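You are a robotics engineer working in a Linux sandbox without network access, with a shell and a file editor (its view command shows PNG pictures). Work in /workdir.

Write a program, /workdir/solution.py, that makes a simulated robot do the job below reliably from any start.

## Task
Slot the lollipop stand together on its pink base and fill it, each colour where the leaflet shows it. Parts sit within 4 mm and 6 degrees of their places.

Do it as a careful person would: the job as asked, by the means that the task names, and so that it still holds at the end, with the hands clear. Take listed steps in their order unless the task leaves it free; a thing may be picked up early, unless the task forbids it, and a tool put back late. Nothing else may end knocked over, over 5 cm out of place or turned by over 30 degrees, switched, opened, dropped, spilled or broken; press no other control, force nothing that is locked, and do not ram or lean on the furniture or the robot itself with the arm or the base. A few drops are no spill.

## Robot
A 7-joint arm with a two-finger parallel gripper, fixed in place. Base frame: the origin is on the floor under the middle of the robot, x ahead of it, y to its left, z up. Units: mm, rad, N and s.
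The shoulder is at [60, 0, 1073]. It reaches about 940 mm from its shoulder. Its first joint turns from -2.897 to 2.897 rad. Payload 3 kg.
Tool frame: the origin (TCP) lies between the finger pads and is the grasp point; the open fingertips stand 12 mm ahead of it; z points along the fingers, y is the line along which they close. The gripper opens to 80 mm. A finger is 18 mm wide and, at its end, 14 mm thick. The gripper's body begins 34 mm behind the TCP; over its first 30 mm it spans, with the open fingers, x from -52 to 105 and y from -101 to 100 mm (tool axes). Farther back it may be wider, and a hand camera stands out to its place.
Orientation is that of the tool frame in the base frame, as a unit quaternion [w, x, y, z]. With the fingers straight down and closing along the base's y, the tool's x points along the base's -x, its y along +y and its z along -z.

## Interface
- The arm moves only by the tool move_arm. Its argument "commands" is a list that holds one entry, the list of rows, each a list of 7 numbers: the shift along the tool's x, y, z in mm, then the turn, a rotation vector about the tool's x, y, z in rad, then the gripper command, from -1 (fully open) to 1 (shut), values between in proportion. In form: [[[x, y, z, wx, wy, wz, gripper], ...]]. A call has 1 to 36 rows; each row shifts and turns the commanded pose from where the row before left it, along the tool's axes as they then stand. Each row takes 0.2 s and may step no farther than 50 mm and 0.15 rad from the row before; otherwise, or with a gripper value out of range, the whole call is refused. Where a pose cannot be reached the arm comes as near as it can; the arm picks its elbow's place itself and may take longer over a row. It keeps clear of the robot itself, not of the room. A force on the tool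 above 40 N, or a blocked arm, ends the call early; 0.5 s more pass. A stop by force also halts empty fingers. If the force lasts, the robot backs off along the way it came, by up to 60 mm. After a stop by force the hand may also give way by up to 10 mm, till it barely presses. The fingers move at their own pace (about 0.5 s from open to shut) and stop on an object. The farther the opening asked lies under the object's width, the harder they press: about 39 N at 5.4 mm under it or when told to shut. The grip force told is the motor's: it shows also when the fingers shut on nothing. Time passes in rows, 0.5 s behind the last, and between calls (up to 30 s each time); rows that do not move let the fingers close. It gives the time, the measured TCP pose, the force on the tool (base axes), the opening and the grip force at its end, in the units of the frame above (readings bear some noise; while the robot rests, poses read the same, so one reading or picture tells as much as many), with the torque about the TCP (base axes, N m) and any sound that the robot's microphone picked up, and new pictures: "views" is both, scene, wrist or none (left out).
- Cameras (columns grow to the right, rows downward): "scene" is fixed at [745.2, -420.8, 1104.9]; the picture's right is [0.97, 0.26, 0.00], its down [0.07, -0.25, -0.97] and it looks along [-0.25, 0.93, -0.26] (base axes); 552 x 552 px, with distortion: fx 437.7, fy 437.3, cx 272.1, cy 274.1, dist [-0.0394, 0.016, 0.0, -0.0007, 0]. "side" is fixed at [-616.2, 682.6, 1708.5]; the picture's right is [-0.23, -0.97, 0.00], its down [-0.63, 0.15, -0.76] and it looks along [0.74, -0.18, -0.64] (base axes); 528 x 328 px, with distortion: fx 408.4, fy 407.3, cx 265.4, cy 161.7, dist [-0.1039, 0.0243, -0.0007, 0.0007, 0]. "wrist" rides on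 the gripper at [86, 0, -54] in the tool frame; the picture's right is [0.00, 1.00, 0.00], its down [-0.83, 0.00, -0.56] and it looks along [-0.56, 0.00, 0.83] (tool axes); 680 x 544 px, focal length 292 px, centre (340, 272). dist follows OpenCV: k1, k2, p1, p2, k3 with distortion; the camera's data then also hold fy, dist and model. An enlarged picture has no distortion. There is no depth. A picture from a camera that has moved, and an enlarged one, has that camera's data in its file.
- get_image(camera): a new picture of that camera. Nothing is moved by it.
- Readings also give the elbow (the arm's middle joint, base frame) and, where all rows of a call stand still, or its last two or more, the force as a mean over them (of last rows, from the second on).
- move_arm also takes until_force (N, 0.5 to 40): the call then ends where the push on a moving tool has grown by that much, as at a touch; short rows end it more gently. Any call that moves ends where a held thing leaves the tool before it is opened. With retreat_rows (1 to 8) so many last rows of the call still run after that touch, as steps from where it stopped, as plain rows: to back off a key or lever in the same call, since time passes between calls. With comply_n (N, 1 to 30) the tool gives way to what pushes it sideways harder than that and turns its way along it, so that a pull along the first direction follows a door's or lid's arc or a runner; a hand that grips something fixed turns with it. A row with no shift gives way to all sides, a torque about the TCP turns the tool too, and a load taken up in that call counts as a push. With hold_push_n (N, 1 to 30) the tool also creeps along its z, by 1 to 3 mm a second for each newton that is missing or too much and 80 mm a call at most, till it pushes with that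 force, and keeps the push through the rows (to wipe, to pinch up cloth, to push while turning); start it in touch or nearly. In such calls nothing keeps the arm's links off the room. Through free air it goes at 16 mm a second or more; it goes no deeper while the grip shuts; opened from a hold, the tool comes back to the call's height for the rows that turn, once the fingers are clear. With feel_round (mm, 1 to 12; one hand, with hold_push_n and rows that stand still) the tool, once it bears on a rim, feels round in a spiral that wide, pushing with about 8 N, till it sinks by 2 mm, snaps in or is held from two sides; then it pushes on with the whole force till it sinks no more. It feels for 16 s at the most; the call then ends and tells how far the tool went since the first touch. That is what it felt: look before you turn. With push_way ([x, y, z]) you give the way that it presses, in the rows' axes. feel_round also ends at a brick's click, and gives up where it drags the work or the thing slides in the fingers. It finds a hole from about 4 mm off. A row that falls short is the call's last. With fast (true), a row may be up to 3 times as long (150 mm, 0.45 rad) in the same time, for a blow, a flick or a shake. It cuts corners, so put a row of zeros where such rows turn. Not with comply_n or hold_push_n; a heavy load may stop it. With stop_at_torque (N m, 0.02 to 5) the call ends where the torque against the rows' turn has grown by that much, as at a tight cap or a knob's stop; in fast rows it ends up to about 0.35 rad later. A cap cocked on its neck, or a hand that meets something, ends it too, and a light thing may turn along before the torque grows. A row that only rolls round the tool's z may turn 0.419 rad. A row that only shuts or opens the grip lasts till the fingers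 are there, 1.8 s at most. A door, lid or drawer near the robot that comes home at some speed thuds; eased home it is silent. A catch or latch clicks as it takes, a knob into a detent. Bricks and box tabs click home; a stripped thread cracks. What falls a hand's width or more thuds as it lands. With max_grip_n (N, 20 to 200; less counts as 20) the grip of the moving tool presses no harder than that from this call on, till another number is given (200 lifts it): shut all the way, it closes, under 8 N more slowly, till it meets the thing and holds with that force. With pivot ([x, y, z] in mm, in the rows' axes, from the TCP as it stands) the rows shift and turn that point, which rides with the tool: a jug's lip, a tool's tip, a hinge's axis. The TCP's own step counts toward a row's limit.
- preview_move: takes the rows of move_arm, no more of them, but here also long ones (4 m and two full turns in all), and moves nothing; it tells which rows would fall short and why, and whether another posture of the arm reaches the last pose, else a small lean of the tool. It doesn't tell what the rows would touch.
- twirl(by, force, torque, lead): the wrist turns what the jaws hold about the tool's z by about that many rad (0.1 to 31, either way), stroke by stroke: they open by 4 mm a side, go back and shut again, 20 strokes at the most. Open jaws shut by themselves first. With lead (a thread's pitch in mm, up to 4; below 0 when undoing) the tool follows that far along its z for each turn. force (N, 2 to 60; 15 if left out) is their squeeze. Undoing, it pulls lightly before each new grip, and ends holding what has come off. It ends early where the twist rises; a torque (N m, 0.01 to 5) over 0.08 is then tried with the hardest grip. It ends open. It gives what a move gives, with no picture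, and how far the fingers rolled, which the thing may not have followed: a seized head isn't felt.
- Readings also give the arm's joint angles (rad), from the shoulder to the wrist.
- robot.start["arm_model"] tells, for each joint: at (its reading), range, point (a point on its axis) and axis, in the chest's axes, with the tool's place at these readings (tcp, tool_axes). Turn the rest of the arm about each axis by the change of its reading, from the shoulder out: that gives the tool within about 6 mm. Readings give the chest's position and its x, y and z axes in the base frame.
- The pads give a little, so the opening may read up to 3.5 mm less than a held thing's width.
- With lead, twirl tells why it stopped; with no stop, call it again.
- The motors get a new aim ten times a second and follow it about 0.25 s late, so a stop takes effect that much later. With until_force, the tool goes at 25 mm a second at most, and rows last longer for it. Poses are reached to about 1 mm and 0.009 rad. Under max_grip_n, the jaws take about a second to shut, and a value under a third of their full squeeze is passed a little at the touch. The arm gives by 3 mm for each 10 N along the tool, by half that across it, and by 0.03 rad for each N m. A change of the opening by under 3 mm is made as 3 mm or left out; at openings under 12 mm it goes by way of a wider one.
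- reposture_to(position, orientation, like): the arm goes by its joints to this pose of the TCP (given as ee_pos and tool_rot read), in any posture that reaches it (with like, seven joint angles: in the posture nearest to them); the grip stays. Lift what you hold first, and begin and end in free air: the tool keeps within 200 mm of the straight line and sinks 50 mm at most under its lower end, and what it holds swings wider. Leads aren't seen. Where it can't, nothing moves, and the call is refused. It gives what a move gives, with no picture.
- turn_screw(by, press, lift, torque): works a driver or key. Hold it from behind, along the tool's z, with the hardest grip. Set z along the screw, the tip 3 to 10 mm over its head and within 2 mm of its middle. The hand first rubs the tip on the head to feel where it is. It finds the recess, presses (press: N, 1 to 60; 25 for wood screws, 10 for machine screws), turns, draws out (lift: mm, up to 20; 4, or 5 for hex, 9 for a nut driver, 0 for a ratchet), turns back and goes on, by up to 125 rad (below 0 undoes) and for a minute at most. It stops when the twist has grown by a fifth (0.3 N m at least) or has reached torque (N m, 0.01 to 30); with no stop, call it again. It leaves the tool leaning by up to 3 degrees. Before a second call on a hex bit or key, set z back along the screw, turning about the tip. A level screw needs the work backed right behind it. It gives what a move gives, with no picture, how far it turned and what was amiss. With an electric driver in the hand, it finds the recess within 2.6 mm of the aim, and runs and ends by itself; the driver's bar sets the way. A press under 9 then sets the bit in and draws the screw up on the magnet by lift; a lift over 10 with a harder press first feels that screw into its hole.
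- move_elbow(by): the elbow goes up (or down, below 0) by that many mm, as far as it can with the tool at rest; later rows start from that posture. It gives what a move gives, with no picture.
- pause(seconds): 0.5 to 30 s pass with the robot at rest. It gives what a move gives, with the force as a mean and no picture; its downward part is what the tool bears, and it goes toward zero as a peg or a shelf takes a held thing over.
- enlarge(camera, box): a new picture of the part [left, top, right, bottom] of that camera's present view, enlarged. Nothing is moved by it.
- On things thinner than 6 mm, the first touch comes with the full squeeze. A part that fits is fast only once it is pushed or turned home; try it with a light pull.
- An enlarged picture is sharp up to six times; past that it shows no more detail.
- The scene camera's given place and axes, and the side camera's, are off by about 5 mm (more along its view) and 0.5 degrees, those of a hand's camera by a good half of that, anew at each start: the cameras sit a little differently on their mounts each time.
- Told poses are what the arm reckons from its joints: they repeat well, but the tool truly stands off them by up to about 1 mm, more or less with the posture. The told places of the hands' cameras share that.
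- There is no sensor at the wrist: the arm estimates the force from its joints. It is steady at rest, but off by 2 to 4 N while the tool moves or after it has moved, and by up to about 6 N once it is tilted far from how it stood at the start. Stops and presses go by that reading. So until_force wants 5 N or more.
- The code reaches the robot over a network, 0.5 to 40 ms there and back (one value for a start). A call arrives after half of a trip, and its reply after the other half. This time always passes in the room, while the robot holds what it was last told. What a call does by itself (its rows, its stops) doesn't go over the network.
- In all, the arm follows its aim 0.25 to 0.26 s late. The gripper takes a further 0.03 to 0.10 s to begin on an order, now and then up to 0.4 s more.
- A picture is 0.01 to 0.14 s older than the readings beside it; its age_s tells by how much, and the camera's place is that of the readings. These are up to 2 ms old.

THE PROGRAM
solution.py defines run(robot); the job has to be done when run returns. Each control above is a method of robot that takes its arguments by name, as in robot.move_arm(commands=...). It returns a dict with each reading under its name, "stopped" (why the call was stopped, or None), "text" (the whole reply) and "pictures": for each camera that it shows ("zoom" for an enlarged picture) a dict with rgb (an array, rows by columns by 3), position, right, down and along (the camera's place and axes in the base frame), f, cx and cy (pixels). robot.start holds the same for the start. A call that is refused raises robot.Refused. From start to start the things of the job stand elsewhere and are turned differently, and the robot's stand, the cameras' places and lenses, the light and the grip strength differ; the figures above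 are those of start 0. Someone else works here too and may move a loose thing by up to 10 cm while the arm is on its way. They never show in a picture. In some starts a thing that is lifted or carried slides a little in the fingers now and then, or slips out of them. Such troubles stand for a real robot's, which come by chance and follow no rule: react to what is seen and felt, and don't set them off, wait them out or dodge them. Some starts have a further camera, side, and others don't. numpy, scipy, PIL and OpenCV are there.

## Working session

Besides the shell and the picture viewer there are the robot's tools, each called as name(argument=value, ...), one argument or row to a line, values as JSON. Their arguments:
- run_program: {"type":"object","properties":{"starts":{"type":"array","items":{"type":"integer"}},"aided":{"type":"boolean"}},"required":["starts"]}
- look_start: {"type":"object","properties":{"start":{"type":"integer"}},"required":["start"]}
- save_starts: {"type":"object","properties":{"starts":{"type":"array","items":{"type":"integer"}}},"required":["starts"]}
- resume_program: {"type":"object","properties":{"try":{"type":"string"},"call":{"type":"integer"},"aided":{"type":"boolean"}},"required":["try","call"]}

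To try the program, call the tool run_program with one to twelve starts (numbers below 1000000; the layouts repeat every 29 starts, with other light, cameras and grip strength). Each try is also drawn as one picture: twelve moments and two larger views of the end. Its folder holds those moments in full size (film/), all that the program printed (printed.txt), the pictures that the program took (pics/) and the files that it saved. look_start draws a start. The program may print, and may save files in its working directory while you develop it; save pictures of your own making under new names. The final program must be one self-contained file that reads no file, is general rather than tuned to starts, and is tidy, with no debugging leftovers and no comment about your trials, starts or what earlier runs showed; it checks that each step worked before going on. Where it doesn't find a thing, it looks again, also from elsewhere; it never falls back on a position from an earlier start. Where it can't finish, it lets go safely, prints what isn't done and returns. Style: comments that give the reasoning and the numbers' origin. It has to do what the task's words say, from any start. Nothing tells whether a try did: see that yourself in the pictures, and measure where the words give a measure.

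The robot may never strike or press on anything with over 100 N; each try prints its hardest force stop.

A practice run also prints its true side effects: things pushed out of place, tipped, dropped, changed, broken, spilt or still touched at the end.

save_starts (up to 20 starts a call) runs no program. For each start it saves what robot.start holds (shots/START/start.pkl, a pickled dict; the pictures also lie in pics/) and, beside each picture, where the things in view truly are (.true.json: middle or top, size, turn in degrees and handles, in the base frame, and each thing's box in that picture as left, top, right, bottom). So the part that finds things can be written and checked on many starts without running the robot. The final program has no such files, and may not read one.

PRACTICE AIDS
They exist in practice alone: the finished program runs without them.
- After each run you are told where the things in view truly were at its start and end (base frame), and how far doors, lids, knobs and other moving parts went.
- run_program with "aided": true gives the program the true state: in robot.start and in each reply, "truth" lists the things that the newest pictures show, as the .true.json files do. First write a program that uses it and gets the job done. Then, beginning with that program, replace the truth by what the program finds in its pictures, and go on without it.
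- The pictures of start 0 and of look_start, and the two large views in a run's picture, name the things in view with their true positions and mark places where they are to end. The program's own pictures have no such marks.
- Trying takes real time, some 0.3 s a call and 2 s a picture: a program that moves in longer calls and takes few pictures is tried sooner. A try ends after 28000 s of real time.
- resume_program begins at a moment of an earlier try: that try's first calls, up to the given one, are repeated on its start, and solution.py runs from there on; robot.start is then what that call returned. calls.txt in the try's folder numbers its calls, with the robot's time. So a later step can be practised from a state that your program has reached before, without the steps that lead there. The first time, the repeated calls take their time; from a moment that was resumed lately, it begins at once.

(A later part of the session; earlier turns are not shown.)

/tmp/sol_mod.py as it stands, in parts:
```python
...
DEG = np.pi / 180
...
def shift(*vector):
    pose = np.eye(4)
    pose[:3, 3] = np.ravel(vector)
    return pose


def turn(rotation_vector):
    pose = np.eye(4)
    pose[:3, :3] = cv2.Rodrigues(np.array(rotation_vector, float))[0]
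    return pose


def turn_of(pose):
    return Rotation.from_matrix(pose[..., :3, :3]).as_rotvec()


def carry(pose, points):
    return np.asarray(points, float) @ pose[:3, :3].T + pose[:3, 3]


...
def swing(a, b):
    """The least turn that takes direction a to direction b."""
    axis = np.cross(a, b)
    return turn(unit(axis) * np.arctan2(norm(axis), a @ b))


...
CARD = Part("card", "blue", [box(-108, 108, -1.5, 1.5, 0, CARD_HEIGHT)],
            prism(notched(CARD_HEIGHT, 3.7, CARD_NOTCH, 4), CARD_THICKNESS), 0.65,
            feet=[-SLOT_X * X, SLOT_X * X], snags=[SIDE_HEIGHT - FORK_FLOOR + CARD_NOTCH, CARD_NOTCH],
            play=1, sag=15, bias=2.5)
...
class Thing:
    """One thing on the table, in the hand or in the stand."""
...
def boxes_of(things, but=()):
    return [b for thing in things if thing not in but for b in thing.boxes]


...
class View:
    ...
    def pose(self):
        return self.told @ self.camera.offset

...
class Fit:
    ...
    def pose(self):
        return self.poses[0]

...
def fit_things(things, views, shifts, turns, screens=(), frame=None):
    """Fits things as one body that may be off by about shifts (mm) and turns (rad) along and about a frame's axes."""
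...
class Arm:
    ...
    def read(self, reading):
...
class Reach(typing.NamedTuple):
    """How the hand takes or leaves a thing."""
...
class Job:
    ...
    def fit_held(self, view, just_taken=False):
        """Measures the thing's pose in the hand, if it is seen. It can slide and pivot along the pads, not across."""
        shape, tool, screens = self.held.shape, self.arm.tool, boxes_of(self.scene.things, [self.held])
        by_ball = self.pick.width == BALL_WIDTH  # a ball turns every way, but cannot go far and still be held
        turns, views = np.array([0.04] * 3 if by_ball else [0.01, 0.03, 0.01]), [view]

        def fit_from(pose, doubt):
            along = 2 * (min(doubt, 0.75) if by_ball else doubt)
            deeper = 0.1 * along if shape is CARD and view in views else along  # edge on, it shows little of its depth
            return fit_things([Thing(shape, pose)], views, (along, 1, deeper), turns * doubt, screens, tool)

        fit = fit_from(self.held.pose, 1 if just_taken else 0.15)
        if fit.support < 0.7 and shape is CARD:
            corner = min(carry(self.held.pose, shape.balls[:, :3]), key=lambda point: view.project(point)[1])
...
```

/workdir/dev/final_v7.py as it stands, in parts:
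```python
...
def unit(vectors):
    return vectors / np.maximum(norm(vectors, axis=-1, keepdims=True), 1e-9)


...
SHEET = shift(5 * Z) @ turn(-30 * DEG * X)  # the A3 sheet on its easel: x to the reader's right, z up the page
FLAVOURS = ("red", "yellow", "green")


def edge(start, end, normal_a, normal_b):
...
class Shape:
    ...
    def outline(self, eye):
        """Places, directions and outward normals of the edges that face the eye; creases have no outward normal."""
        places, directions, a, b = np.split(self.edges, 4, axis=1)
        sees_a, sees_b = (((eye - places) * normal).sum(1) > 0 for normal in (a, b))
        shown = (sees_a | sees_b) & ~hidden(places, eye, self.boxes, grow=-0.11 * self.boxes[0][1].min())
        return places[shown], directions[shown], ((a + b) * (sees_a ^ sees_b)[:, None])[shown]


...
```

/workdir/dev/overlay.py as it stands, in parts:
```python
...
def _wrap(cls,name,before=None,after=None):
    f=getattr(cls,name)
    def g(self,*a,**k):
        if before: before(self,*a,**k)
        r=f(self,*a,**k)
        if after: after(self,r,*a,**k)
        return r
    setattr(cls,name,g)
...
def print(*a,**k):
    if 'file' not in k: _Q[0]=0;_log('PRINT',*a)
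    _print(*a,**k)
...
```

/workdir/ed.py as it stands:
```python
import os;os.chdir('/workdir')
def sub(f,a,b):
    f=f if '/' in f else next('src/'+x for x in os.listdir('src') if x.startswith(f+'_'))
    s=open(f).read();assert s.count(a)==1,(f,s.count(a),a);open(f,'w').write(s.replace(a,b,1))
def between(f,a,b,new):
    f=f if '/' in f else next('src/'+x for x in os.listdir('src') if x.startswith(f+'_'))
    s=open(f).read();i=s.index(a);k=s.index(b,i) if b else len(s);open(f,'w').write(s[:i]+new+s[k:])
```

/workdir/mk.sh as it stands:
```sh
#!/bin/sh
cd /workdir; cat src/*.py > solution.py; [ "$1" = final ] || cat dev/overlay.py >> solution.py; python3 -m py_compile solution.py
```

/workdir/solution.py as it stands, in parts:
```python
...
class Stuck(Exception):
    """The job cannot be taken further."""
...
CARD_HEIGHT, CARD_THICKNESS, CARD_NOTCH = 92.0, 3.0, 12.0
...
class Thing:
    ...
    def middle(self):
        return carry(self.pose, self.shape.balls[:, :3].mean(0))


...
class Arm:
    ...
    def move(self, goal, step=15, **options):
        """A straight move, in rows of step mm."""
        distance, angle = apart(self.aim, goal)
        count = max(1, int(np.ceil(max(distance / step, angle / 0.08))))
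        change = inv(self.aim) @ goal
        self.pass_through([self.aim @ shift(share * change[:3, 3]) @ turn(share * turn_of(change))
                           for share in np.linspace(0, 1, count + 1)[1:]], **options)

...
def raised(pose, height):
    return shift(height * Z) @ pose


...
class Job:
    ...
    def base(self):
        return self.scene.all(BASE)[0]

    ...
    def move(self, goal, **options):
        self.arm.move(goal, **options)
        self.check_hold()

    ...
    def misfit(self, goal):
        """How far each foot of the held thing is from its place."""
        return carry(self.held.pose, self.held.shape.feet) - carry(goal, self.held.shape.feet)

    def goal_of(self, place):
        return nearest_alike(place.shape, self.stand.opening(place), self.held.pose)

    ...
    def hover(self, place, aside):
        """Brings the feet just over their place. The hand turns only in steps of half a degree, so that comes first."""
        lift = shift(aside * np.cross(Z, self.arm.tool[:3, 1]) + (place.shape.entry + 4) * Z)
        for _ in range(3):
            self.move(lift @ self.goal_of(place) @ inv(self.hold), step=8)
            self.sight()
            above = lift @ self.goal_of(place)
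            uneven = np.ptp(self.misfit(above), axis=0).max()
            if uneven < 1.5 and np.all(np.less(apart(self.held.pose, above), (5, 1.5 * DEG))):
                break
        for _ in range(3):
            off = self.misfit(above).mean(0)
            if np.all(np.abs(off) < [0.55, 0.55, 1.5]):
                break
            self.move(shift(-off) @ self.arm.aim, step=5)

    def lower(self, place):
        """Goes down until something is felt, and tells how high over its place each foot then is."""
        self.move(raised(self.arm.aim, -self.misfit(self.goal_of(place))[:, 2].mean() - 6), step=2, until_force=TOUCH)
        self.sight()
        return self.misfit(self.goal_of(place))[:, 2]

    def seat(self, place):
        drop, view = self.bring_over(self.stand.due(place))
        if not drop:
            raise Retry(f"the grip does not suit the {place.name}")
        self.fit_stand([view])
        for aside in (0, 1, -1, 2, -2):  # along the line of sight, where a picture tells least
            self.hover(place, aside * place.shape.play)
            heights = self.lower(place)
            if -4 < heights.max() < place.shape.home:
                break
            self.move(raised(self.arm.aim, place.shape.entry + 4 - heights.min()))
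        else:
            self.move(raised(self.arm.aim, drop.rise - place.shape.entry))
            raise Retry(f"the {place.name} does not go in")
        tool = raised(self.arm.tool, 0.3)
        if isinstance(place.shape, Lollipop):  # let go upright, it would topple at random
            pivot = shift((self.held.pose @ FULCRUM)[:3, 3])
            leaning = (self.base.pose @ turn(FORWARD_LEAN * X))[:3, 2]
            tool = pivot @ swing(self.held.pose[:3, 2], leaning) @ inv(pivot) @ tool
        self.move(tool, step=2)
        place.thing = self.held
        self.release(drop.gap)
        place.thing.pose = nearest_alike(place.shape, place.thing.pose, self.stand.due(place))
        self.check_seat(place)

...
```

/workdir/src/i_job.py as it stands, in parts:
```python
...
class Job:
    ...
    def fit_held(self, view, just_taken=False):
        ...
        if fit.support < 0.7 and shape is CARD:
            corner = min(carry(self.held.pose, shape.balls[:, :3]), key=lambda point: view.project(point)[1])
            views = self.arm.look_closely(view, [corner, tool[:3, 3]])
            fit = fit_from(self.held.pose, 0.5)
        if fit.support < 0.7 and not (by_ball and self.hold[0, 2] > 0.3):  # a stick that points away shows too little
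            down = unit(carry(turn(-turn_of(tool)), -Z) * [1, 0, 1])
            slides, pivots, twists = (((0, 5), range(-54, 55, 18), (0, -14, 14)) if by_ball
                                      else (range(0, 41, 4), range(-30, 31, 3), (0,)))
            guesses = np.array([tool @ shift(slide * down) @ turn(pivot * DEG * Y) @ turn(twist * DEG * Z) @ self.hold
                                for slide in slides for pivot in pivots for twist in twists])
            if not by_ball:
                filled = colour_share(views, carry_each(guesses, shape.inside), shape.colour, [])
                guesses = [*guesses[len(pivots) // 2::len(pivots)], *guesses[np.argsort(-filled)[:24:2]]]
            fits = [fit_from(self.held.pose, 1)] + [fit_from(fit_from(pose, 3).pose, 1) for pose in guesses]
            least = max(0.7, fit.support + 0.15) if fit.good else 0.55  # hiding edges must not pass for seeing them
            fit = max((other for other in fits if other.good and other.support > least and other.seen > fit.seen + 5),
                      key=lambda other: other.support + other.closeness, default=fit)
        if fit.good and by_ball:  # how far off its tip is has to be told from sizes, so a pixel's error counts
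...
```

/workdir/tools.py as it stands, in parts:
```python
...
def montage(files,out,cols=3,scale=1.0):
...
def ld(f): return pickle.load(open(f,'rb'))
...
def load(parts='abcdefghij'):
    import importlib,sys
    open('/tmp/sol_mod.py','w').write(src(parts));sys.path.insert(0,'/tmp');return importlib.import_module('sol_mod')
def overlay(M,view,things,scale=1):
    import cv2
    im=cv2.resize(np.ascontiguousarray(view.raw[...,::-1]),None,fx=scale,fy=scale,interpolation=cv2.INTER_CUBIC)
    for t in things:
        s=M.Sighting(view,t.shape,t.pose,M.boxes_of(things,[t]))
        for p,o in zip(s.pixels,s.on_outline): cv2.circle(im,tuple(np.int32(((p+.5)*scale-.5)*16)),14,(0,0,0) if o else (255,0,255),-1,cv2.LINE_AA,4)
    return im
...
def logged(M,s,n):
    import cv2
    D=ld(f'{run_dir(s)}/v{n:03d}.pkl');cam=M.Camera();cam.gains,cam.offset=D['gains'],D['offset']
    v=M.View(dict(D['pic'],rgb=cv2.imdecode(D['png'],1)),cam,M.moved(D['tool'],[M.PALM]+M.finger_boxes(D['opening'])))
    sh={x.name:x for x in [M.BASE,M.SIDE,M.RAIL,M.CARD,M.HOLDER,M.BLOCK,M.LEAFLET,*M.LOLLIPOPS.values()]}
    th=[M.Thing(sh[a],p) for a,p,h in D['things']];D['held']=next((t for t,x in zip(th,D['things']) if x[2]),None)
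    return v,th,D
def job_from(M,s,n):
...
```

```bash
cd /workdir && cat dev/t_5018.py; cat dev/t_held.py; sed -n 60,111p src/f_arm.py; grep -h "held \(card\|side\|rail\)" runs/0[4-6]*/log.txt | grep -c "/49"; grep  "held \(card\|side\|rail\)" runs/0[4-6]*/log.txt | grep "/49" | cut -c6-150
```

```text
import sys;sys.path.insert(0,'/workdir')
from tools import *
np.set_printoptions(precision=2,suppress=True,linewidth=200)
import importlib,shutil
if sys.argv[1]=='old':
    shutil.copy('dev/final_v5.py','/tmp/sol_mod.py');sys.path.insert(0,'/tmp');M=importlib.import_module('sol_mod')
else: M=load()
from sol_mod import *
fs=sorted(glob.glob('runs/060_start5018/pics/*_wrist.json'))
class R: start=start(0);Refused=Exception
j=Job(R);cam=j.arm.camera
v=pic_view(M,fs[3],cam);sh=np.array([[[10,s*(40+out+back/3),-back] for back in range(16,30,2)] for s in (1,-1) for out in (8,10,12)])
w=np.median(v.sample(v.project(carry(v.tool,sh))),(0,1));cam.gains=np.float32(w.max()/w)
vs=[pic_view(M,f,cam) for f in fs[4:11]]
base=Thing(BASE,shift(283,536,740)@turn(-48*DEG*Z))
for _ in range(2): base.pose=calibrate(cam,base,vs).pose
sc=j.scene;sc.things=[base];sc.table_height=base.pose[2,3];sc.table_outline=Plan(vs,base.middle,900,sc.table_height).table_outline()
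sc.find_missing(vs);print(sc.missing(),sc.table_height)
j.stand=Stand(base,(['green','red','yellow'],['red','yellow','green']))
for p,t in zip(j.stand.places,sc.all(SIDE)+[min(sc.all(RAIL),key=lambda t:t.pose[0,3])]): p.thing=t;t.pose=j.stand.due(p)
last=[pic_view(M,fs[-4],cam,44)]+[pic_view(M,f,cam) for f in fs[-3:]]
j.arm.set_fingers=lambda w:0;j.look_round=lambda p:last[1:];j.trouble=Retry('',last[0])
_ft=M.fit_things
def ft(things,*a,**k):
    f=_ft(things,*a,**k)
    if things[0].shape is RAIL: print('fit',things[0].middle,a[1:3],'->',Thing(RAIL,f.pose).middle,f.pose[:3,2],'sup %.2f col %.2f n %d'%(f.support,f.colour,f.samples),f.good,sc.gone(things[0],things[0].pose,last))
    return f
M.fit_things=ft
j.look_again()
for t in sc.things: print(t.shape.name,t.middle,t.pose[:3,2])
p=j.stand.empty()[0];t=j.loose(RAIL)[0];pl=j.planner([t])
print([round(float(r.cost),1) for r in pl.picks(t,grips_to_fit(t))][:10],pl.fitting(t,j.stand.due(p)).cost)
# benchmark of the in-hand fit on logged just-taken views, with disturbed beliefs
import sys;sys.path.insert(0,'/workdir')
from tools import *
import cv2,re,time
np.set_printoptions(precision=1,suppress=True,linewidth=200)
M=load();from sol_mod import *
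rng=np.random.default_rng(1)
for s in sys.argv[2:]:
    for n in re.findall(r'held (?:%s).* v (\d+) sup.*\n.*(?:SEAT|Not fin)'%sys.argv[1],open(run_dir(s)+'/log.txt').read()):
        j,v,D=job_from(M,s,int(n));sh=j.held.shape
        if isinstance(sh,Lollipop):
            z=v;j,v,D=job_from(M,s,int(n)-1);j.arm.look_closely=lambda *a:z
        j.pick=Reach(width=BALL_WIDTH if isinstance(sh,Lollipop) else 30);h0=j.hold;t0=time.time()
        ok=j.fit_held(v,True);ref=j.hold;f=fit_things([j.held],[v],.3,.005,[],D['tool'])
        c=carry(j.held.pose,{'side':[0,0,87.5],'rail':[0,0,11],'card':[0,0,46]}.get(sh.name,[0,0,-31.8]));x=min(D['truth'],key=lambda t:norm(c-t['centre']))
        out=[]
        for k in range(6):
            if isinstance(sh,Lollipop): j.hold=shift(rng.normal(size=3)*[2.5,.5,2.5])@shift(ref[:3,3])@turn(rng.normal(size=3)*.08)@shift(-ref[:3,3])@ref
            else: j.hold=turn(rng.normal()*.1*Y)@shift(rng.normal()*1,0,-rng.random()*(10 if sh is RAIL else 25))@ref
            j.held.pose=D['tool']@j.hold
            out.append(norm(carry(j.hold,sh.feet)-carry(ref,sh.feet),axis=1).max() if j.fit_held(v,True) else -1)
        print(s,n,sh.name[:3],ok,'sup %.2f cl %.2f'%(f.support,f.closeness),'at',ref[:3,3],'err',c-x['centre'],'tilt %.1f'%(np.arccos(j.held.pose[2,2] if 0 else (D['tool']@ref)[2,2])/DEG-x['tilt']),np.array(out),'%.1fs'%(time.time()-t0))
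        if rise:
            self.move(shift(rise * Z) @ self.aim, step=30)
            posture = self.kinematics.bend_to(posture[None], position[None])[0]
        if not self.stopped:
            with contextlib.suppress(self.robot.Refused):
                reading = self.robot.reposture_to(position=position.tolist(), orientation=[w, x, y, z],
                                                  like=posture.tolist())
                self.aim, end = shift(rise * Z) @ goal, goal
                self.read(reading)
        if rise and not self.stopped:
            self.move(end, step=30)
            self.short |= apart(self.tool, goal)[0] > 4

    def set_fingers(self, width):
        self.width = min(width, 80)
        self.move(self.aim)

    def picture(self, camera="wrist"):
        return self.robot.get_image(camera=camera)["pictures"][camera]

    def view_of(self, picture):
        return View(picture, self.camera, moved(self.tool, [PALM, *finger_boxes(self.opening)]))

    def look(self):
        return self.view_of(self.picture())

    def look_closely(self, view, points):
        """Views of the points from where the given view was taken, in tiles that are enlarged about threefold."""
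        pixels, size = view.project(points), np.array(view.rgb.shape[1::-1])
        left, top = np.clip(pixels.min(0) - [90, 35], 0, size - 60)
        right, bottom = np.clip(pixels.max(0) + [90, 35], 60, size)
        rows = np.linspace(top, bottom, 2 + int((bottom - top) / 230))
        replies = (self.robot.enlarge(camera="wrist", box=[int(left), int(upper), int(right), int(lower)])
                   for upper, lower in zip(rows, rows[1:]))
        return [self.view_of(reply["pictures"]["zoom"]) for reply in replies]

    def balance_white(self, views):
        """Sets the camera's gains so that the white shanks of the open fingers come out grey, and gives the views so.
        The fingers take on some of the colour of what is under them, so the more places the views are from, the better.
        """
        shanks = np.array([[10, s * (self.opening / 2 + out + back / 3), -back]
                           for back in range(16, 30) for s in (1, -1) for out in range(8, 13)])
        for latest in views[-1:]:  # taken from where the hand is now; the fingers have the same pixels in the others
            columns, rows = np.rint(latest.project(carry(self.tool, shanks))).astype(int).T
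            whites = np.array([np.median(view.raw[rows, columns], 0) for view in views]) + 0.5
            white = np.median(whites / whites.sum(1, keepdims=True), 0)
            self.camera.gains = np.float32(white.max() / white)
        for view in views:
            view.develop()
        return views


17
043_start120/log.txt:  343 c217     held card v 57 sup 1.00 first 0.37/49 slid [-0.3  1.2 -0.9] [-0.4 -2.5 -0.1] err [-0.  -0.9  4.7] 1 op 2.6
043_start53/log.txt:  319 c215     held card v 61 sup 0.52 first 0.69/49 slid [-0.  -0.1 -0.7] [-0.2 -0.8  0.1] err [1.  0.3 6.5] 0 op 2.5
043_start53/log.txt:  417 c283     held card v 81 sup 0.80 first 0.59/49 slid [-3.5 -0.5 23.1] [-0.3  0.2 -0.2] err [ 0.3 -0.6 -1.8] 0 op 2.5
043_start99/log.txt:  332 c216     held card v 57 sup 0.97 first 0.39/49 slid [-0.2 -0.   1.1] [ 0.5  0.6 -0. ] err [ 0.2 -0.  -0.2] 0 op 2.6
045_start1014/log.txt:  326 c210     held card v 55 sup 0.83 first 0.04/49 slid [ 3.9  0.6 26.6] [ 0.3 11.   0.2] err [-1.1 -0.1  2.6] 11 op 2.3
046_start1023/log.txt:  314 c204     held card v 53 sup 1.00 first 0.14/49 slid [ 1.   0.4 -2.9] [-0.2 -1.3 -0.1] err [ 1.  -1.1  5.2] 0 op 2.6
057_start4014/log.txt:  331 c217     held card v 58 sup 0.76 first 0.37/49 slid [ 0.6  0.6 18.4] [ 0.4  1.  -0. ] err [ 2.4 -1.3  4.9] 3 op 2.3
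057_start4018/log.txt:  377 c244     held card v 62 sup 0.69 first 0.69/49 slid [-0.  0.  0.] [ 0. -0.  0.] err [ 0.  -1.7  2.1] 1 op 2.5
057_start4018/log.txt:  381 c248     held card v 65 sup 0.70 first 0.70/49 slid [-0.  0.  0.] [ 0. -0.  0.] err [-0.3 -1.2  2. ] 1 op 2.5
057_start4018/log.txt:  389 c253     held card v 68 sup 0.70 first 0.70/49 slid [-0.  0.  0.] [ 0. -0.  0.] err [-0.5 -1.8  2.3] 0 op 2.5
064_start5030/log.txt:  282 c185     held card v 49 sup 0.91 first 0.27/49 slid [ 1.1  0.7 17.7] [-0.3 -1.   0. ] err [ 0.8 -1.   1.6] 0 op 2.5
066_start5023/log.txt:  349 c219     held card v 55 sup 1.00 first 0.38/49 slid [ 1.1 -0.   1.1] [ 0.2  0.8 -0. ] err [-0.7 -0.7 -1.5] 0 op 2.5
066_start5033/log.txt:  393 c236     held card v 58 sup 0.89 first 0.05/49 slid [ 2.8  0.3 22.2] [ 0.3  4.5 -0. ] err [-0.  -0.4  1.1] 4 op 2.5
066_start5038/log.txt:  374 c228     held card v 60 sup 0.75 first 0.44/49 slid [ 5.5  0.6 21.8] [-0.4 30.4 -0.8] err [ 1.1  0.7 -1.6] 31 op 2.7
066_start5038/log.txt:  392 c243     held card v 67 sup 0.59 first 0.46/49 slid [-1.3 -0.2 -1.6] [ 0.1 -6.7 -0.2] err [1.  0.5 1. ] 7 op 2.7
066_start5038/log.txt:  398 c248     held card v 70 sup 0.54 first 0.61/49 slid [ 0.8  0.2 -0.2] [-0.   0.3  0.2] err [1.4 1.2 1. ] 1 op 2.7
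066_start5038/log.txt:  409 c257     held card v 75 sup 0.56 first 0.56/49 slid [ 0. -0. -0.] [-0.  0.  0.] err [-2.2  2.9 -5. ] 7 op 2.7
```

```bash
cd /workdir && cat > dev/t_card.py <<'E'
# replays the wide in-hand searches for the card from logged views
import sys;sys.path.insert(0,'/workdir')
from tools import *
import re
np.set_printoptions(precision=1,suppress=True,linewidth=200)
M=load();from sol_mod import *
for f in sorted(glob.glob('runs/0[4-6]*/log.txt')):
    d=f.split('/')[1];L=open(f).read().split('\n')
    for i,l in enumerate(L):
        if 'held card' not in l or '/49' not in l: continue
        n=int(l.split(' v ')[1].split()[0]);first='fit card' in L[i-1]
        k=n
        while ld(f'runs/{d}/v{k:03d}.pkl')['pic']['f']>400: k-=1
        if k==n: continue
        j,v,D=job_from(M,d,k);z=[logged(M,d,m)[0] for m in range(k+1,n+1)]
        j.arm.look_closely=lambda *a:z;j.pick=Reach(width=3)
        h0=j.hold;ok=j.fit_held(v,first)
        F=fit_things([j.held],z,.05,.0005,boxes_of(j.scene.things,[j.held]),D['tool'])
        ft=carry(j.hold,CARD.feet);ft=ft[np.argsort(-ft[:,0])]
        c=carry(j.held.pose,[0,0,46]);x=min(D['truth'],key=lambda t:norm(c-t.get('centre',[0,0,0])))
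        print(d,n,'first' if first else '     ',ok,'sup %.2f cl %.2f'%(F.support,F.closeness),'feet y',ft[:,1],'turn',turn_of(j.hold@inv(h0))/DEG,'err',(c-x['centre'])@D['tool'][:3,:3],'tilt %.1f'%(np.arccos(j.held.pose[2,2])/DEG),x['tilt'])
E
OMP_NUM_THREADS=1 python3 dev/t_card.py
python3 - <<'E'
from ed import *
sub('i','''        turns, views = np.array([0.04] * 3 if by_ball else [0.01, 0.03, 0.01]), [view]
''','''        views = [view]
''')
sub('i','''            return fit_things([Thing(shape, pose)], views, (along, 1, deeper), turns * doubt, screens, tool)
''','''            askew = 0.01 * (doubt if just_taken else 0.15)
            turns = 0.04 * doubt if by_ball else (askew, 0.03 * doubt, askew)
            return fit_things([Thing(shape, pose)], views, (along, 1, deeper), turns, screens, tool)
''')
E
echo; OMP_NUM_THREADS=1 python3 dev/t_card.py
```

```text
043_start120 57 first True sup 1.00 cl 0.54 feet y [0.6 0.9] turn [-0.4 -2.5 -0.1] err [ 0.7  0.7 -4.7] tilt 0.6 1
043_start53 61       True sup 0.90 cl 0.50 feet y [-0.3 -1.5] turn [-0.2 -0.8  0.1] err [ 0.7 -1.  -6.5] tilt 0.7 0
043_start53 81       True sup 0.94 cl 0.62 feet y [-0.2 -0.2] turn [-0.3  0.2 -0.2] err [-0.6 -0.1  1.8] tilt 0.5 0
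043_start99 57 first True sup 0.97 cl 0.45 feet y [-0.5  0. ] turn [ 0.5  0.6 -0. ] err [ 0.2 -0.1  0.2] tilt 0.7 0
045_start1014 55 first True sup 0.90 cl 0.73 feet y [-0.  -0.3] turn [ 0.3 11.   0.2] err [-1.   0.5 -2.6] tilt 10.7 11
046_start1023 53 first True sup 1.00 cl 0.52 feet y [0.3 0.3] turn [-0.2 -1.3 -0.1] err [ 1.5  0.1 -5.1] tilt 0.8 0
057_start4014 58 first True sup 0.89 cl 0.61 feet y [0.6 0.1] turn [ 0.4  1.  -0. ] err [ 2.7  0.5 -3.9] tilt 2.5 3
057_start4018 62       True sup 0.13 cl 0.05 feet y [-0.5 -0.4] turn [ 0.  0. -0.] err [ 1.2 -1.2 -2.1] tilt 0.3 1
057_start4018 65       True sup 0.21 cl 0.06 feet y [-0.5 -0.4] turn [ 0.  0. -0.] err [ 1.  -0.7 -2. ] tilt 0.3 1
057_start4018 68       True sup 0.53 cl 0.24 feet y [-0.5 -0.4] turn [ 0. -0.  0.] err [ 1.6 -1.  -2.3] tilt 0.6 0
064_start5030 49 first True sup 0.99 cl 0.78 feet y [0.8 0.8] turn [-0.3 -1.   0. ] err [ 1.1  0.7 -1.6] tilt 0.3 0
066_start5023 55 first True sup 1.00 cl 0.44 feet y [0.3 0.4] turn [ 0.2  0.8 -0. ] err [-0.5  1.   1.5] tilt 0.5 0
066_start5033 58 first True sup 0.97 cl 0.85 feet y [0.6 0.9] turn [ 0.3  4.5 -0. ] err [ 0.1  0.4 -1.1] tilt 4.6 4
066_start5038 60       True sup 0.90 cl 0.69 feet y [-0.3  1.8] turn [-0.4 30.4 -0.8] err [-0.6  1.2  1.6] tilt 30.1 31
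066_start5038 67       True sup 0.94 cl 0.64 feet y [-0.6  1.7] turn [ 0.1 -6.7 -0.2] err [-1.   1.  -0.6] tilt 6.7 7
066_start5038 70       True sup 0.94 cl 0.65 feet y [-0.   1.7] turn [-0.   0.3  0.2] err [-0.9  1.7 -0.7] tilt 0.5 1
066_start5038 75       True sup 0.56 cl 0.32 feet y [-0.2  1.6] turn [-0.  0.  0.] err [5.1 1.3 3.2] tilt 0.4 7

043_start120 57 first True sup 1.00 cl 0.54 feet y [0.6 0.9] turn [-0.4 -2.5 -0.1] err [ 0.7  0.7 -4.7] tilt 0.6 1
043_start53 61       True sup 1.00 cl 0.47 feet y [-0.2  0.1] turn [-0.1 -1.  -0.4] err [ 1.  -0.1 -7.9] tilt 0.9 0
043_start53 81       True sup 0.94 cl 0.62 feet y [-0.2 -0.2] turn [-0.3  0.2 -0.2] err [-0.6 -0.1  1.8] tilt 0.5 0
043_start99 57 first True sup 0.97 cl 0.45 feet y [-0.5  0. ] turn [ 0.5  0.6 -0. ] err [ 0.2 -0.1  0.2] tilt 0.7 0
045_start1014 55 first True sup 0.90 cl 0.73 feet y [-0.  -0.3] turn [ 0.3 11.   0.2] err [-1.   0.5 -2.6] tilt 10.7 11
046_start1023 53 first True sup 1.00 cl 0.52 feet y [0.3 0.3] turn [-0.2 -1.3 -0.1] err [ 1.5  0.1 -5.1] tilt 0.8 0
057_start4014 58 first True sup 0.89 cl 0.61 feet y [0.6 0.1] turn [ 0.4  1.  -0. ] err [ 2.7  0.5 -3.9] tilt 2.5 3
057_start4018 62       True sup 0.97 cl 0.44 feet y [0.5 1. ] turn [-0.1 -0.1 -0.1] err [ 1.  -0.1 -4. ] tilt 0.4 1
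057_start4018 65       True sup 0.97 cl 0.52 feet y [0.2 0.2] turn [-0.3  0.8  0. ] err [ 0.  -0.2  0.7] tilt 0.9 1
057_start4018 68       True sup 0.53 cl 0.24 feet y [-0.5 -0.4] turn [ 0. -0.  0.] err [ 1.6 -1.  -2.3] tilt 0.6 0
064_start5030 49 first True sup 0.99 cl 0.78 feet y [0.8 0.8] turn [-0.3 -1.   0. ] err [ 1.1  0.7 -1.6] tilt 0.3 0
066_start5023 55 first True sup 1.00 cl 0.44 feet y [0.3 0.4] turn [ 0.2  0.8 -0. ] err [-0.5  1.   1.5] tilt 0.5 0
066_start5033 58 first True sup 0.97 cl 0.85 feet y [0.6 0.9] turn [ 0.3  4.5 -0. ] err [ 0.1  0.4 -1.1] tilt 4.6 4
066_start5038 60       False sup 0.27 cl 0.18 feet y [-0.3 -1. ] turn [ 0. -0. -0.] err [-21.5  -0.1 -37.6] tilt 0.4 31
066_start5038 67       True sup 0.92 cl 0.64 feet y [-0.6  1.8] turn [ 0.1 -6.5 -0.2] err [-1.   1.  -0.3] tilt 6.5 7
066_start5038 70       True sup 0.94 cl 0.65 feet y [-0.   1.7] turn [-0.   0.3  0.2] err [-0.9  1.7 -0.7] tilt 0.5 1
066_start5038 75       True sup 0.85 cl 0.60 feet y [-0.6  0.8] turn [ 0.3 -7.3  0.1] err [-0.7  0.9 -2.6] tilt 7.7 7
```

```bash
cd /workdir && python3 - <<'E'
from ed import *
sub('i','''            askew = 0.01 * (doubt if just_taken else 0.15)
''','''            askew = 0.01 * (doubt if just_taken else min(doubt, 0.3))
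''')
sub('i','''            guesses = np.array([tool @ shift(slide * down) @ turn(pivot * DEG * Y) @ turn(twist * DEG * Z) @ self.hold
''','''            face = max(self.hold[:3, :3].T, key=lambda axis: abs(axis[1]))
            hold = self.hold if by_ball else swing(face, np.sign(face[1]) * Y) @ self.hold  # flat between the pads
            guesses = np.array([tool @ shift(slide * down) @ turn(pivot * DEG * Y) @ turn(twist * DEG * Z) @ hold
''')
E
OMP_NUM_THREADS=1 python3 dev/t_card.py
```

```text
043_start120 57 first True sup 1.00 cl 0.54 feet y [0.6 0.9] turn [-0.4 -2.5 -0.1] err [ 0.7  0.7 -4.7] tilt 0.6 1
043_start53 61       True sup 0.99 cl 0.51 feet y [-0.1 -0. ] turn [-0.2 -0.7 -0.3] err [ 0.6 -0.2 -6.4] tilt 0.6 0
043_start53 81       True sup 0.94 cl 0.62 feet y [-0.2 -0.2] turn [-0.3  0.2 -0.2] err [-0.6 -0.1  1.8] tilt 0.5 0
043_start99 57 first True sup 0.97 cl 0.45 feet y [-0.5  0. ] turn [ 0.5  0.6 -0. ] err [ 0.2 -0.   0.3] tilt 0.7 0
045_start1014 55 first True sup 0.89 cl 0.73 feet y [-0.  -0.3] turn [ 0.3 10.8  0.2] err [-1.1  0.5 -3. ] tilt 10.5 11
046_start1023 53 first True sup 1.00 cl 0.52 feet y [0.3 0.3] turn [-0.2 -1.3 -0.1] err [ 1.5  0.1 -5.1] tilt 0.8 0
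057_start4014 58 first True sup 0.92 cl 0.61 feet y [0.6 0.1] turn [ 0.4  1.1 -0. ] err [ 2.6  0.5 -3.7] tilt 2.6 3
057_start4018 62       True sup 0.13 cl 0.05 feet y [-0.5 -0.4] turn [ 0.  0. -0.] err [ 1.2 -1.2 -2.1] tilt 0.3 1
057_start4018 65       True sup 0.21 cl 0.06 feet y [-0.5 -0.4] turn [ 0.  0. -0.] err [ 1.  -0.7 -2. ] tilt 0.3 1
057_start4018 68       True sup 1.00 cl 0.49 feet y [-0.1  0.4] turn [-0.3  0.8 -0.1] err [ 0.3 -0.6  0.7] tilt 0.3 0
064_start5030 49 first True sup 0.99 cl 0.78 feet y [0.8 0.8] turn [-0.3 -1.   0. ] err [ 1.1  0.7 -1.6] tilt 0.3 0
066_start5023 55 first True sup 1.00 cl 0.44 feet y [0.3 0.4] turn [ 0.2  0.8 -0. ] err [-0.5  1.   1.5] tilt 0.5 0
066_start5033 58 first True sup 0.97 cl 0.85 feet y [0.6 0.9] turn [ 0.3  4.5 -0. ] err [ 0.1  0.4 -1.1] tilt 4.6 4
066_start5038 60       True sup 0.99 cl 0.74 feet y [-0.3  1.8] turn [-0.4 30.7 -0.8] err [-2.6  1.1 -1.9] tilt 30.4 31
066_start5038 67       True sup 0.94 cl 0.64 feet y [-0.6  1.7] turn [ 0.1 -6.6 -0.2] err [-1.   1.  -0.5] tilt 6.6 7
066_start5038 70       True sup 0.94 cl 0.65 feet y [-0.   1.7] turn [-0.   0.3  0.2] err [-0.9  1.7 -0.6] tilt 0.5 1
066_start5038 75       True sup 0.56 cl 0.32 feet y [-0.2  1.6] turn [-0.  0.  0.] err [5.1 1.3 3.2] tilt 0.4 7
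```

```bash
cd /workdir && cat > /tmp/o.py <<'E'
import sys;sys.path.insert(0,'/workdir')
from tools import *
M=load();from sol_mod import *
d='066_start5038';ims=[]
for k,n in ((58,60),(61,63)):
    j,v,D=job_from(M,d,k);z=[logged(M,d,m)[0] for m in range(k+1,n+1)]
    j.arm.look_closely=lambda *a:z;j.pick=Reach(width=3);j.fit_held(v,False)
    ims+=[overlay(M,x,[j.held]) for x in z]
montage(ims,'v/m.png',4,1.0)
E
OMP_NUM_THREADS=1 python3 /tmp/o.py
```

```text
(no output)
```

View /workdir/v/m.png

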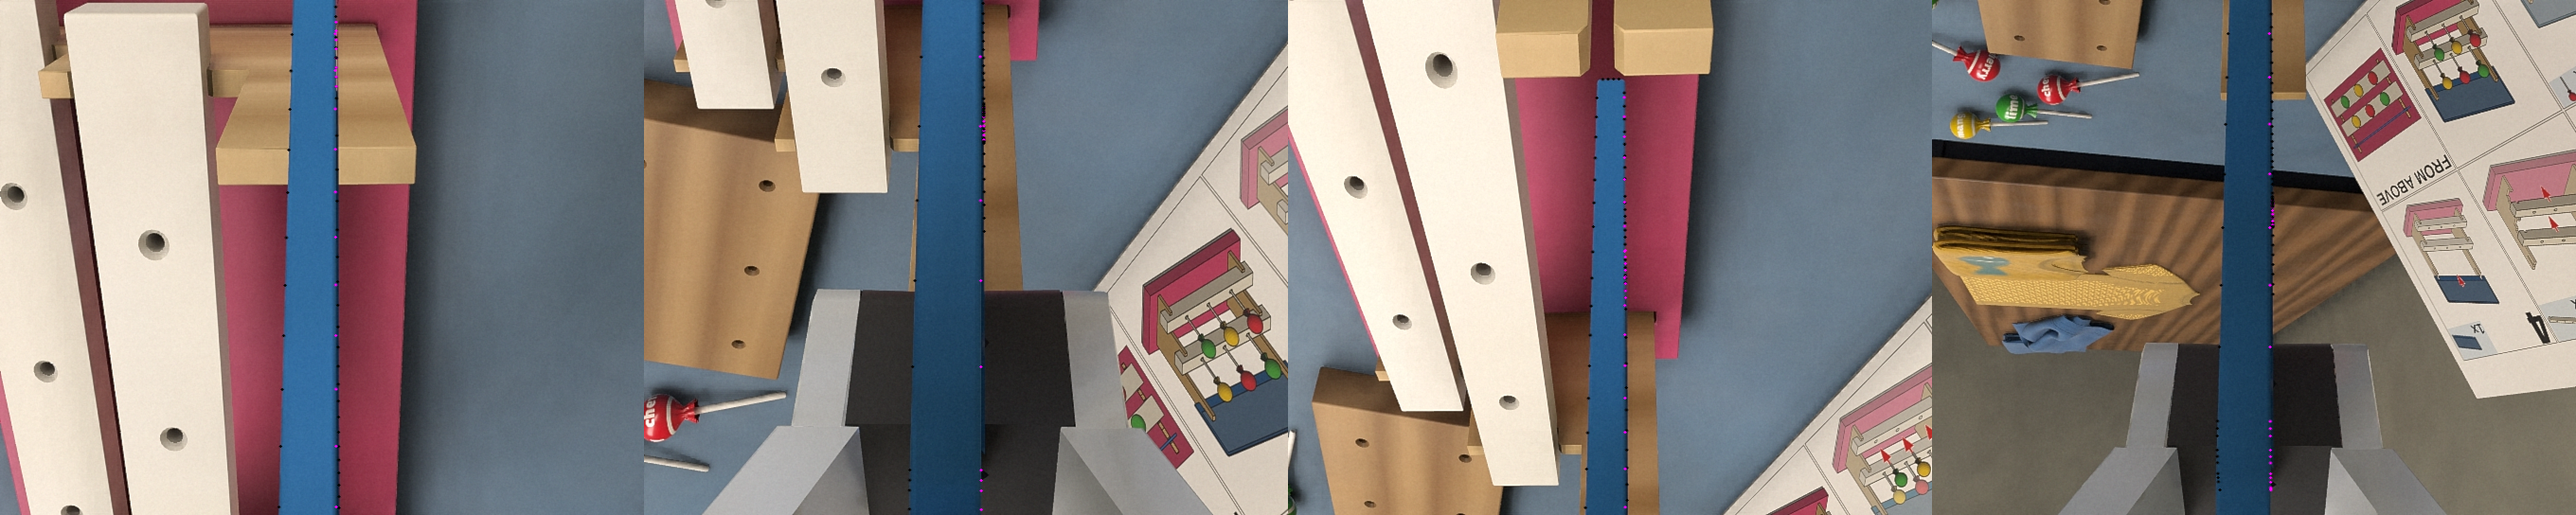

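```bash
cd /workdir && cat > dev/t_cardseq.py <<'E'
# replays the whole chain of in-hand fits of the card in logged runs
import sys;sys.path.insert(0,'/workdir')
from tools import *
import re,importlib,shutil
np.set_printoptions(precision=1,suppress=True,linewidth=200)
if sys.argv[1]=='old':
    shutil.copy('dev/final_v7.py','/tmp/sol_old.py');sys.path.insert(0,'/tmp');M=importlib.import_module('sol_old')
else: M=load()
globals().update({k:v for k,v in vars(M).items() if not k.startswith('__')})
A=[]
for f in sorted(glob.glob('runs/04[3-9]*/log.txt')+glob.glob('runs/0[56]*/log.txt')):
    d=f.split('/')[1];L=open(f).read().split('\n');hold=None;notes='';last=None
    for i,l in enumerate(L):
        if 'held card' not in l: continue
        n=int(l.split(' v ')[1].split()[0]);first='fit card' in L[i-1]
        k=n
        while ld(f'runs/{d}/v{k:03d}.pkl')['pic']['f']>400: k-=1
        j,v,D=job_from(M,d,k);z=[logged(M,d,m)[0] for m in range(k+1,n+1)]
        if not first and hold is not None: j.hold=hold;j.held.pose=D['tool']@hold
        used=[]
        j.arm.look_closely=lambda *a:used.append(1) or z or [v];j.pick=Reach(width=3)
        ok=j.fit_held(v,first);hold=j.hold
        notes+=('z' if z else '?') if used else '.'
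        if not ok: notes+='!'
        ft=carry(j.hold,CARD.feet);ft=ft[np.argsort(-ft[:,0])]
        c=carry(j.held.pose,[0,0,46]);x=min(D['truth'],key=lambda t:norm(c-t.get('centre',[0,0,0])),default=None)
        if x: last=np.r_[ft[:,1],(c-x['centre'])@D['tool'][:3,:3]]
    if last is not None:
        A.append(last)
        if set(notes)!={'.'} or abs(last[1]-last[0])>1 or abs(last[4])>4: print(d,notes,last)
A=np.array(A);print(len(A),'mean',A.mean(0).round(2).tolist(),'std',A.std(0).round(2).tolist(),'twist std %.2f'%(A[:,1]-A[:,0]).std())
E
python3 - <<'E'
from ed import *
sub('c','''        sees_a, sees_b = (((eye - places) * normal).sum(1) > 0 for normal in (a, b))
''','''        sees_a, sees_b = ((unit(eye - places) * normal).sum(1) > GRAZING for normal in (a, b))
''')
sub('c','''FLAVOURS = ("red", "yellow", "green")
''','''FLAVOURS = ("red", "yellow", "green")
GRAZING = 0.01  # rad; a face seen flatter than this is under 3 pixels wide, so its near and far edges look like one
''')
E
export OMP_NUM_THREADS=1; python3 dev/t_cardseq.py old > /tmp/old.txt 2>&1 & python3 dev/t_cardseq.py new > /tmp/new.txt 2>&1; wait; cat /tmp/old.txt; echo; cat /tmp/new.txt
```

```text
043_start120 z... [ 0.6  0.2  0.2  0.4 -4.9]
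043_start53 z......z............z... [-0.4 -0.5 -1.  -0.3  1.8]
043_start99 z... [-0.6 -0.4  1.1 -0.3  0.7]
045_start1014 z.... [ 0.3  0.2 -0.3  0.2 -1.2]
046_start1017 z... [ 0.2  0.1 -1.3  1.   2.9]
046_start1020 z... [-0.1 -0.2  0.2  0.5  0.9]
046_start1021 z.... [-0.7 -0.4  0.  -0.7  0.2]
046_start1023 z... [ 0.4 -0.2  1.7  0.5 -5.4]
046_start1024 z... [ 0.   0.3 -0.4 -0.4 -2.5]
057_start4014 zz... [-0.4 -0.7 -1.6 -0.4  0.6]
057_start4018 .zzz [-0.5 -0.4  1.6 -1.  -2.3]
061_start5018 ......................... [ 0.3  1.5  3.3  0.7 -4.1]
061_start5020 z... [0.5 0.3 0.1 0.5 1.1]
064_start5030 z.... [ 0.8  0.8  1.3  1.  -2. ]
064_start5036 z... [0.5 0.2 0.  0.5 1.7]
064_start5043 z... [ 0.4 -0.   0.4  0.5  1. ]
065_start5035 z.... [ 0.2  0.1  0.9 -0.1 -1.6]
066_start5023 z... [ 0.8  0.6 -1.   1.   1.3]
066_start5033 z.... [ 0.5  0.5 -0.2  0.5 -0.9]
066_start5038 .zz.zz..z [-0.2  1.6  5.1  1.3  3.2]
54 mean [0.2, 0.12, 0.29, 0.21, -0.71] std [0.43, 0.51, 1.18, 0.54, 1.82] twist std 0.43

043_start120 z... [ 0.6  0.6  0.1  0.6 -4.9]
043_start53 z................?.?.... [ -0.3  -0.1   1.6   0.1 -10.2]
043_start99 z... [-0.6 -0.4  1.1 -0.3  0.8]
045_start1014 z.... [ 0.3  0.2 -0.3  0.2 -1.2]
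046_start1017 z... [ 0.2  0.1 -1.3  1.   2.9]
046_start1020 z... [-0.  -0.   0.2  0.6  0.9]
046_start1021 z.... [-0.6 -0.4  0.  -0.7  0.2]
046_start1023 z... [ 0.5  0.4  0.7  0.6 -1.9]
046_start1024 z... [ 0.   0.3 -0.4 -0.4 -2.5]
057_start4014 zz... [-0.2 -0.1 -0.5  0.1 -3.6]
057_start4018 .z.. [ 0.   0.4  1.6 -0.3 -4.5]
061_start5017 ?... [ 0.6  0.5  0.2  0.9 -3.4]
061_start5018 ...............?......... [ 0.4  1.6  3.4  0.7 -4. ]
061_start5020 z... [ 0.6  0.3 -0.3  0.7  2.9]
064_start5030 z.... [ 0.8  0.8  1.3  1.  -2. ]
064_start5036 z... [0.5 0.3 0.  0.6 1.7]
064_start5043 z... [0.4 0.  0.4 0.5 1. ]
064_start5044 ?... [-0.2 -0.  -0.5 -0.2 -4.7]
065_start5035 z.... [ 0.2  0.1  0.9 -0.1 -1.6]
066_start5017 ?... [ 0.2  0.6 -0.6  0.6 -1.8]
066_start5023 z... [ 0.8  0.8 -0.9  1.1  1.2]
066_start5033 z.... [ 0.5  0.5 -0.2  0.5 -0.9]
066_start5038 .zz!?!z...z [-0.8 -2.1 -0.7 -0.6 -2.2]
54 mean [0.22, 0.17, 0.25, 0.24, -1.11] std [0.43, 0.53, 0.94, 0.51, 2.21] twist std 0.39
```

```bash
cd /workdir && python3 - <<'E'
from ed import *
sub('c','''((unit(eye - places) * normal).sum(1) > GRAZING for''','''(((eye - places) * normal).sum(1) > 0 for''')
sub('c','''GRAZING = 0.01  # rad; a face seen flatter than this is under 3 pixels wide, so its near and far edges look like one
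''','')
sub('i','''        views = [view]

        def fit_from''','''        turns, views = np.array([0.04] * 3 if by_ball else [0.01, 0.03, 0.01]), [view]

        def fit_from''')
sub('i','''            askew = 0.01 * (doubt if just_taken else min(doubt, 0.3))
            turns = 0.04 * doubt if by_ball else (askew, 0.03 * doubt, askew)
            return fit_things([Thing(shape, pose)], views, (along, 1, deeper), turns, screens, tool)
''','''            return fit_things([Thing(shape, pose)], views, (along, 1, deeper), turns * doubt, screens, tool)
''')
sub('i','''            face = max(self.hold[:3, :3].T, key=lambda axis: abs(axis[1]))
            hold = self.hold if by_ball else swing(face, np.sign(face[1]) * Y) @ self.hold  # flat between the pads
            guesses = np.array([tool @ shift(slide * down) @ turn(pivot * DEG * Y) @ turn(twist * DEG * Z) @ hold
''','''            guesses = np.array([tool @ shift(slide * down) @ turn(pivot * DEG * Y) @ turn(twist * DEG * Z) @ self.hold
''')
E
./mk.sh final; diff solution.py dev/final_v7.py && echo same as v7
python3 - <<'E'
from ed import *
sub('i','''        lift = shift(aside * np.cross(Z, self.arm.tool[:3, 1]) + (place.shape.entry + 4) * Z)
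''','''        lift = shift(aside + (place.shape.entry + 4) * Z)
''')
sub('i','''and tells how high over its place each foot then is."""''','''and tells how far from its place each foot then is."""''')
sub('i','''        return self.misfit(self.goal_of(place))[:, 2]
''','''        return self.misfit(self.goal_of(place))
''')
sub('i','''        for aside in (0, 1, -1, 2, -2):  # along the line of sight, where a picture tells least
            self.hover(place, aside * place.shape.play)
            heights = self.lower(place)
            if -4 < heights.max() < place.shape.home:
                break
            self.move(raised(self.arm.aim, place.shape.entry + 4 - heights.min()))
''','''        way = np.cross(Z, self.arm.tool[:3, 1])  # along the line of sight, where a picture tells least
        for aside in (0, 1, -1, 2, -2):
            self.hover(place, aside * place.shape.play * way)
            sideways, heights = np.split(self.lower(place), [2], axis=1)
            if -4 < heights.max() < place.shape.home and norm(sideways, axis=1).max() < 4 * place.shape.play:
                break
            if place.shape is CARD and heights.max() > 1.5 * CARD_NOTCH:  # only a prong of a fork stops it so high
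                way = self.base.pose[:3, 1]
            self.move(raised(self.arm.aim, place.shape.entry + 4 - heights.min()))
''')
E
sed -i 's/_log(.  hover.,h,/_log("  hover",h@s.base.pose[:3,:3],/' dev/overlay.py; grep -n hover dev/overlay.py; ./mk.sh
```

```text
same as v7
59:_wrap(Job,'hover',after=lambda s,g,p,h:_log("  hover",h@s.base.pose[:3,:3],*(s.misfit(s.goal_of(p))@s.base.pose[:3,:3]),'F',s.arm.force))
```

```bash
cd /workdir && ./mk.sh && cat >> solution.py <<'E'
# fault injection: the card's goal is twisted so that its far end is 2.7 mm across the fork
_goal=Job.goal_of
def _bad(s,place):
    g=_goal(s,place)
    if place.shape is CARD:
        near=max(carry(g,CARD.feet),key=lambda p:(p-s.arm.tool[:3,3])@s.arm.tool[:3,0])
        sign=1 if int(s.base.middle[0]/7)%2 else -1
        if not hasattr(s,'_sg'): s._sg=sign
        g=shift(near)@turn(s._sg*2.7/184*Z)@shift(-near)@g
    return g
Job.goal_of=_bad
def _stop(s,p):
    if isinstance(p.shape,Lollipop): raise Stuck('test over')
_wrap(Job,'fill',_stop)
E
python3 -m py_compile solution.py; grep -c "only a prong" solution.py
```

```text
1
```

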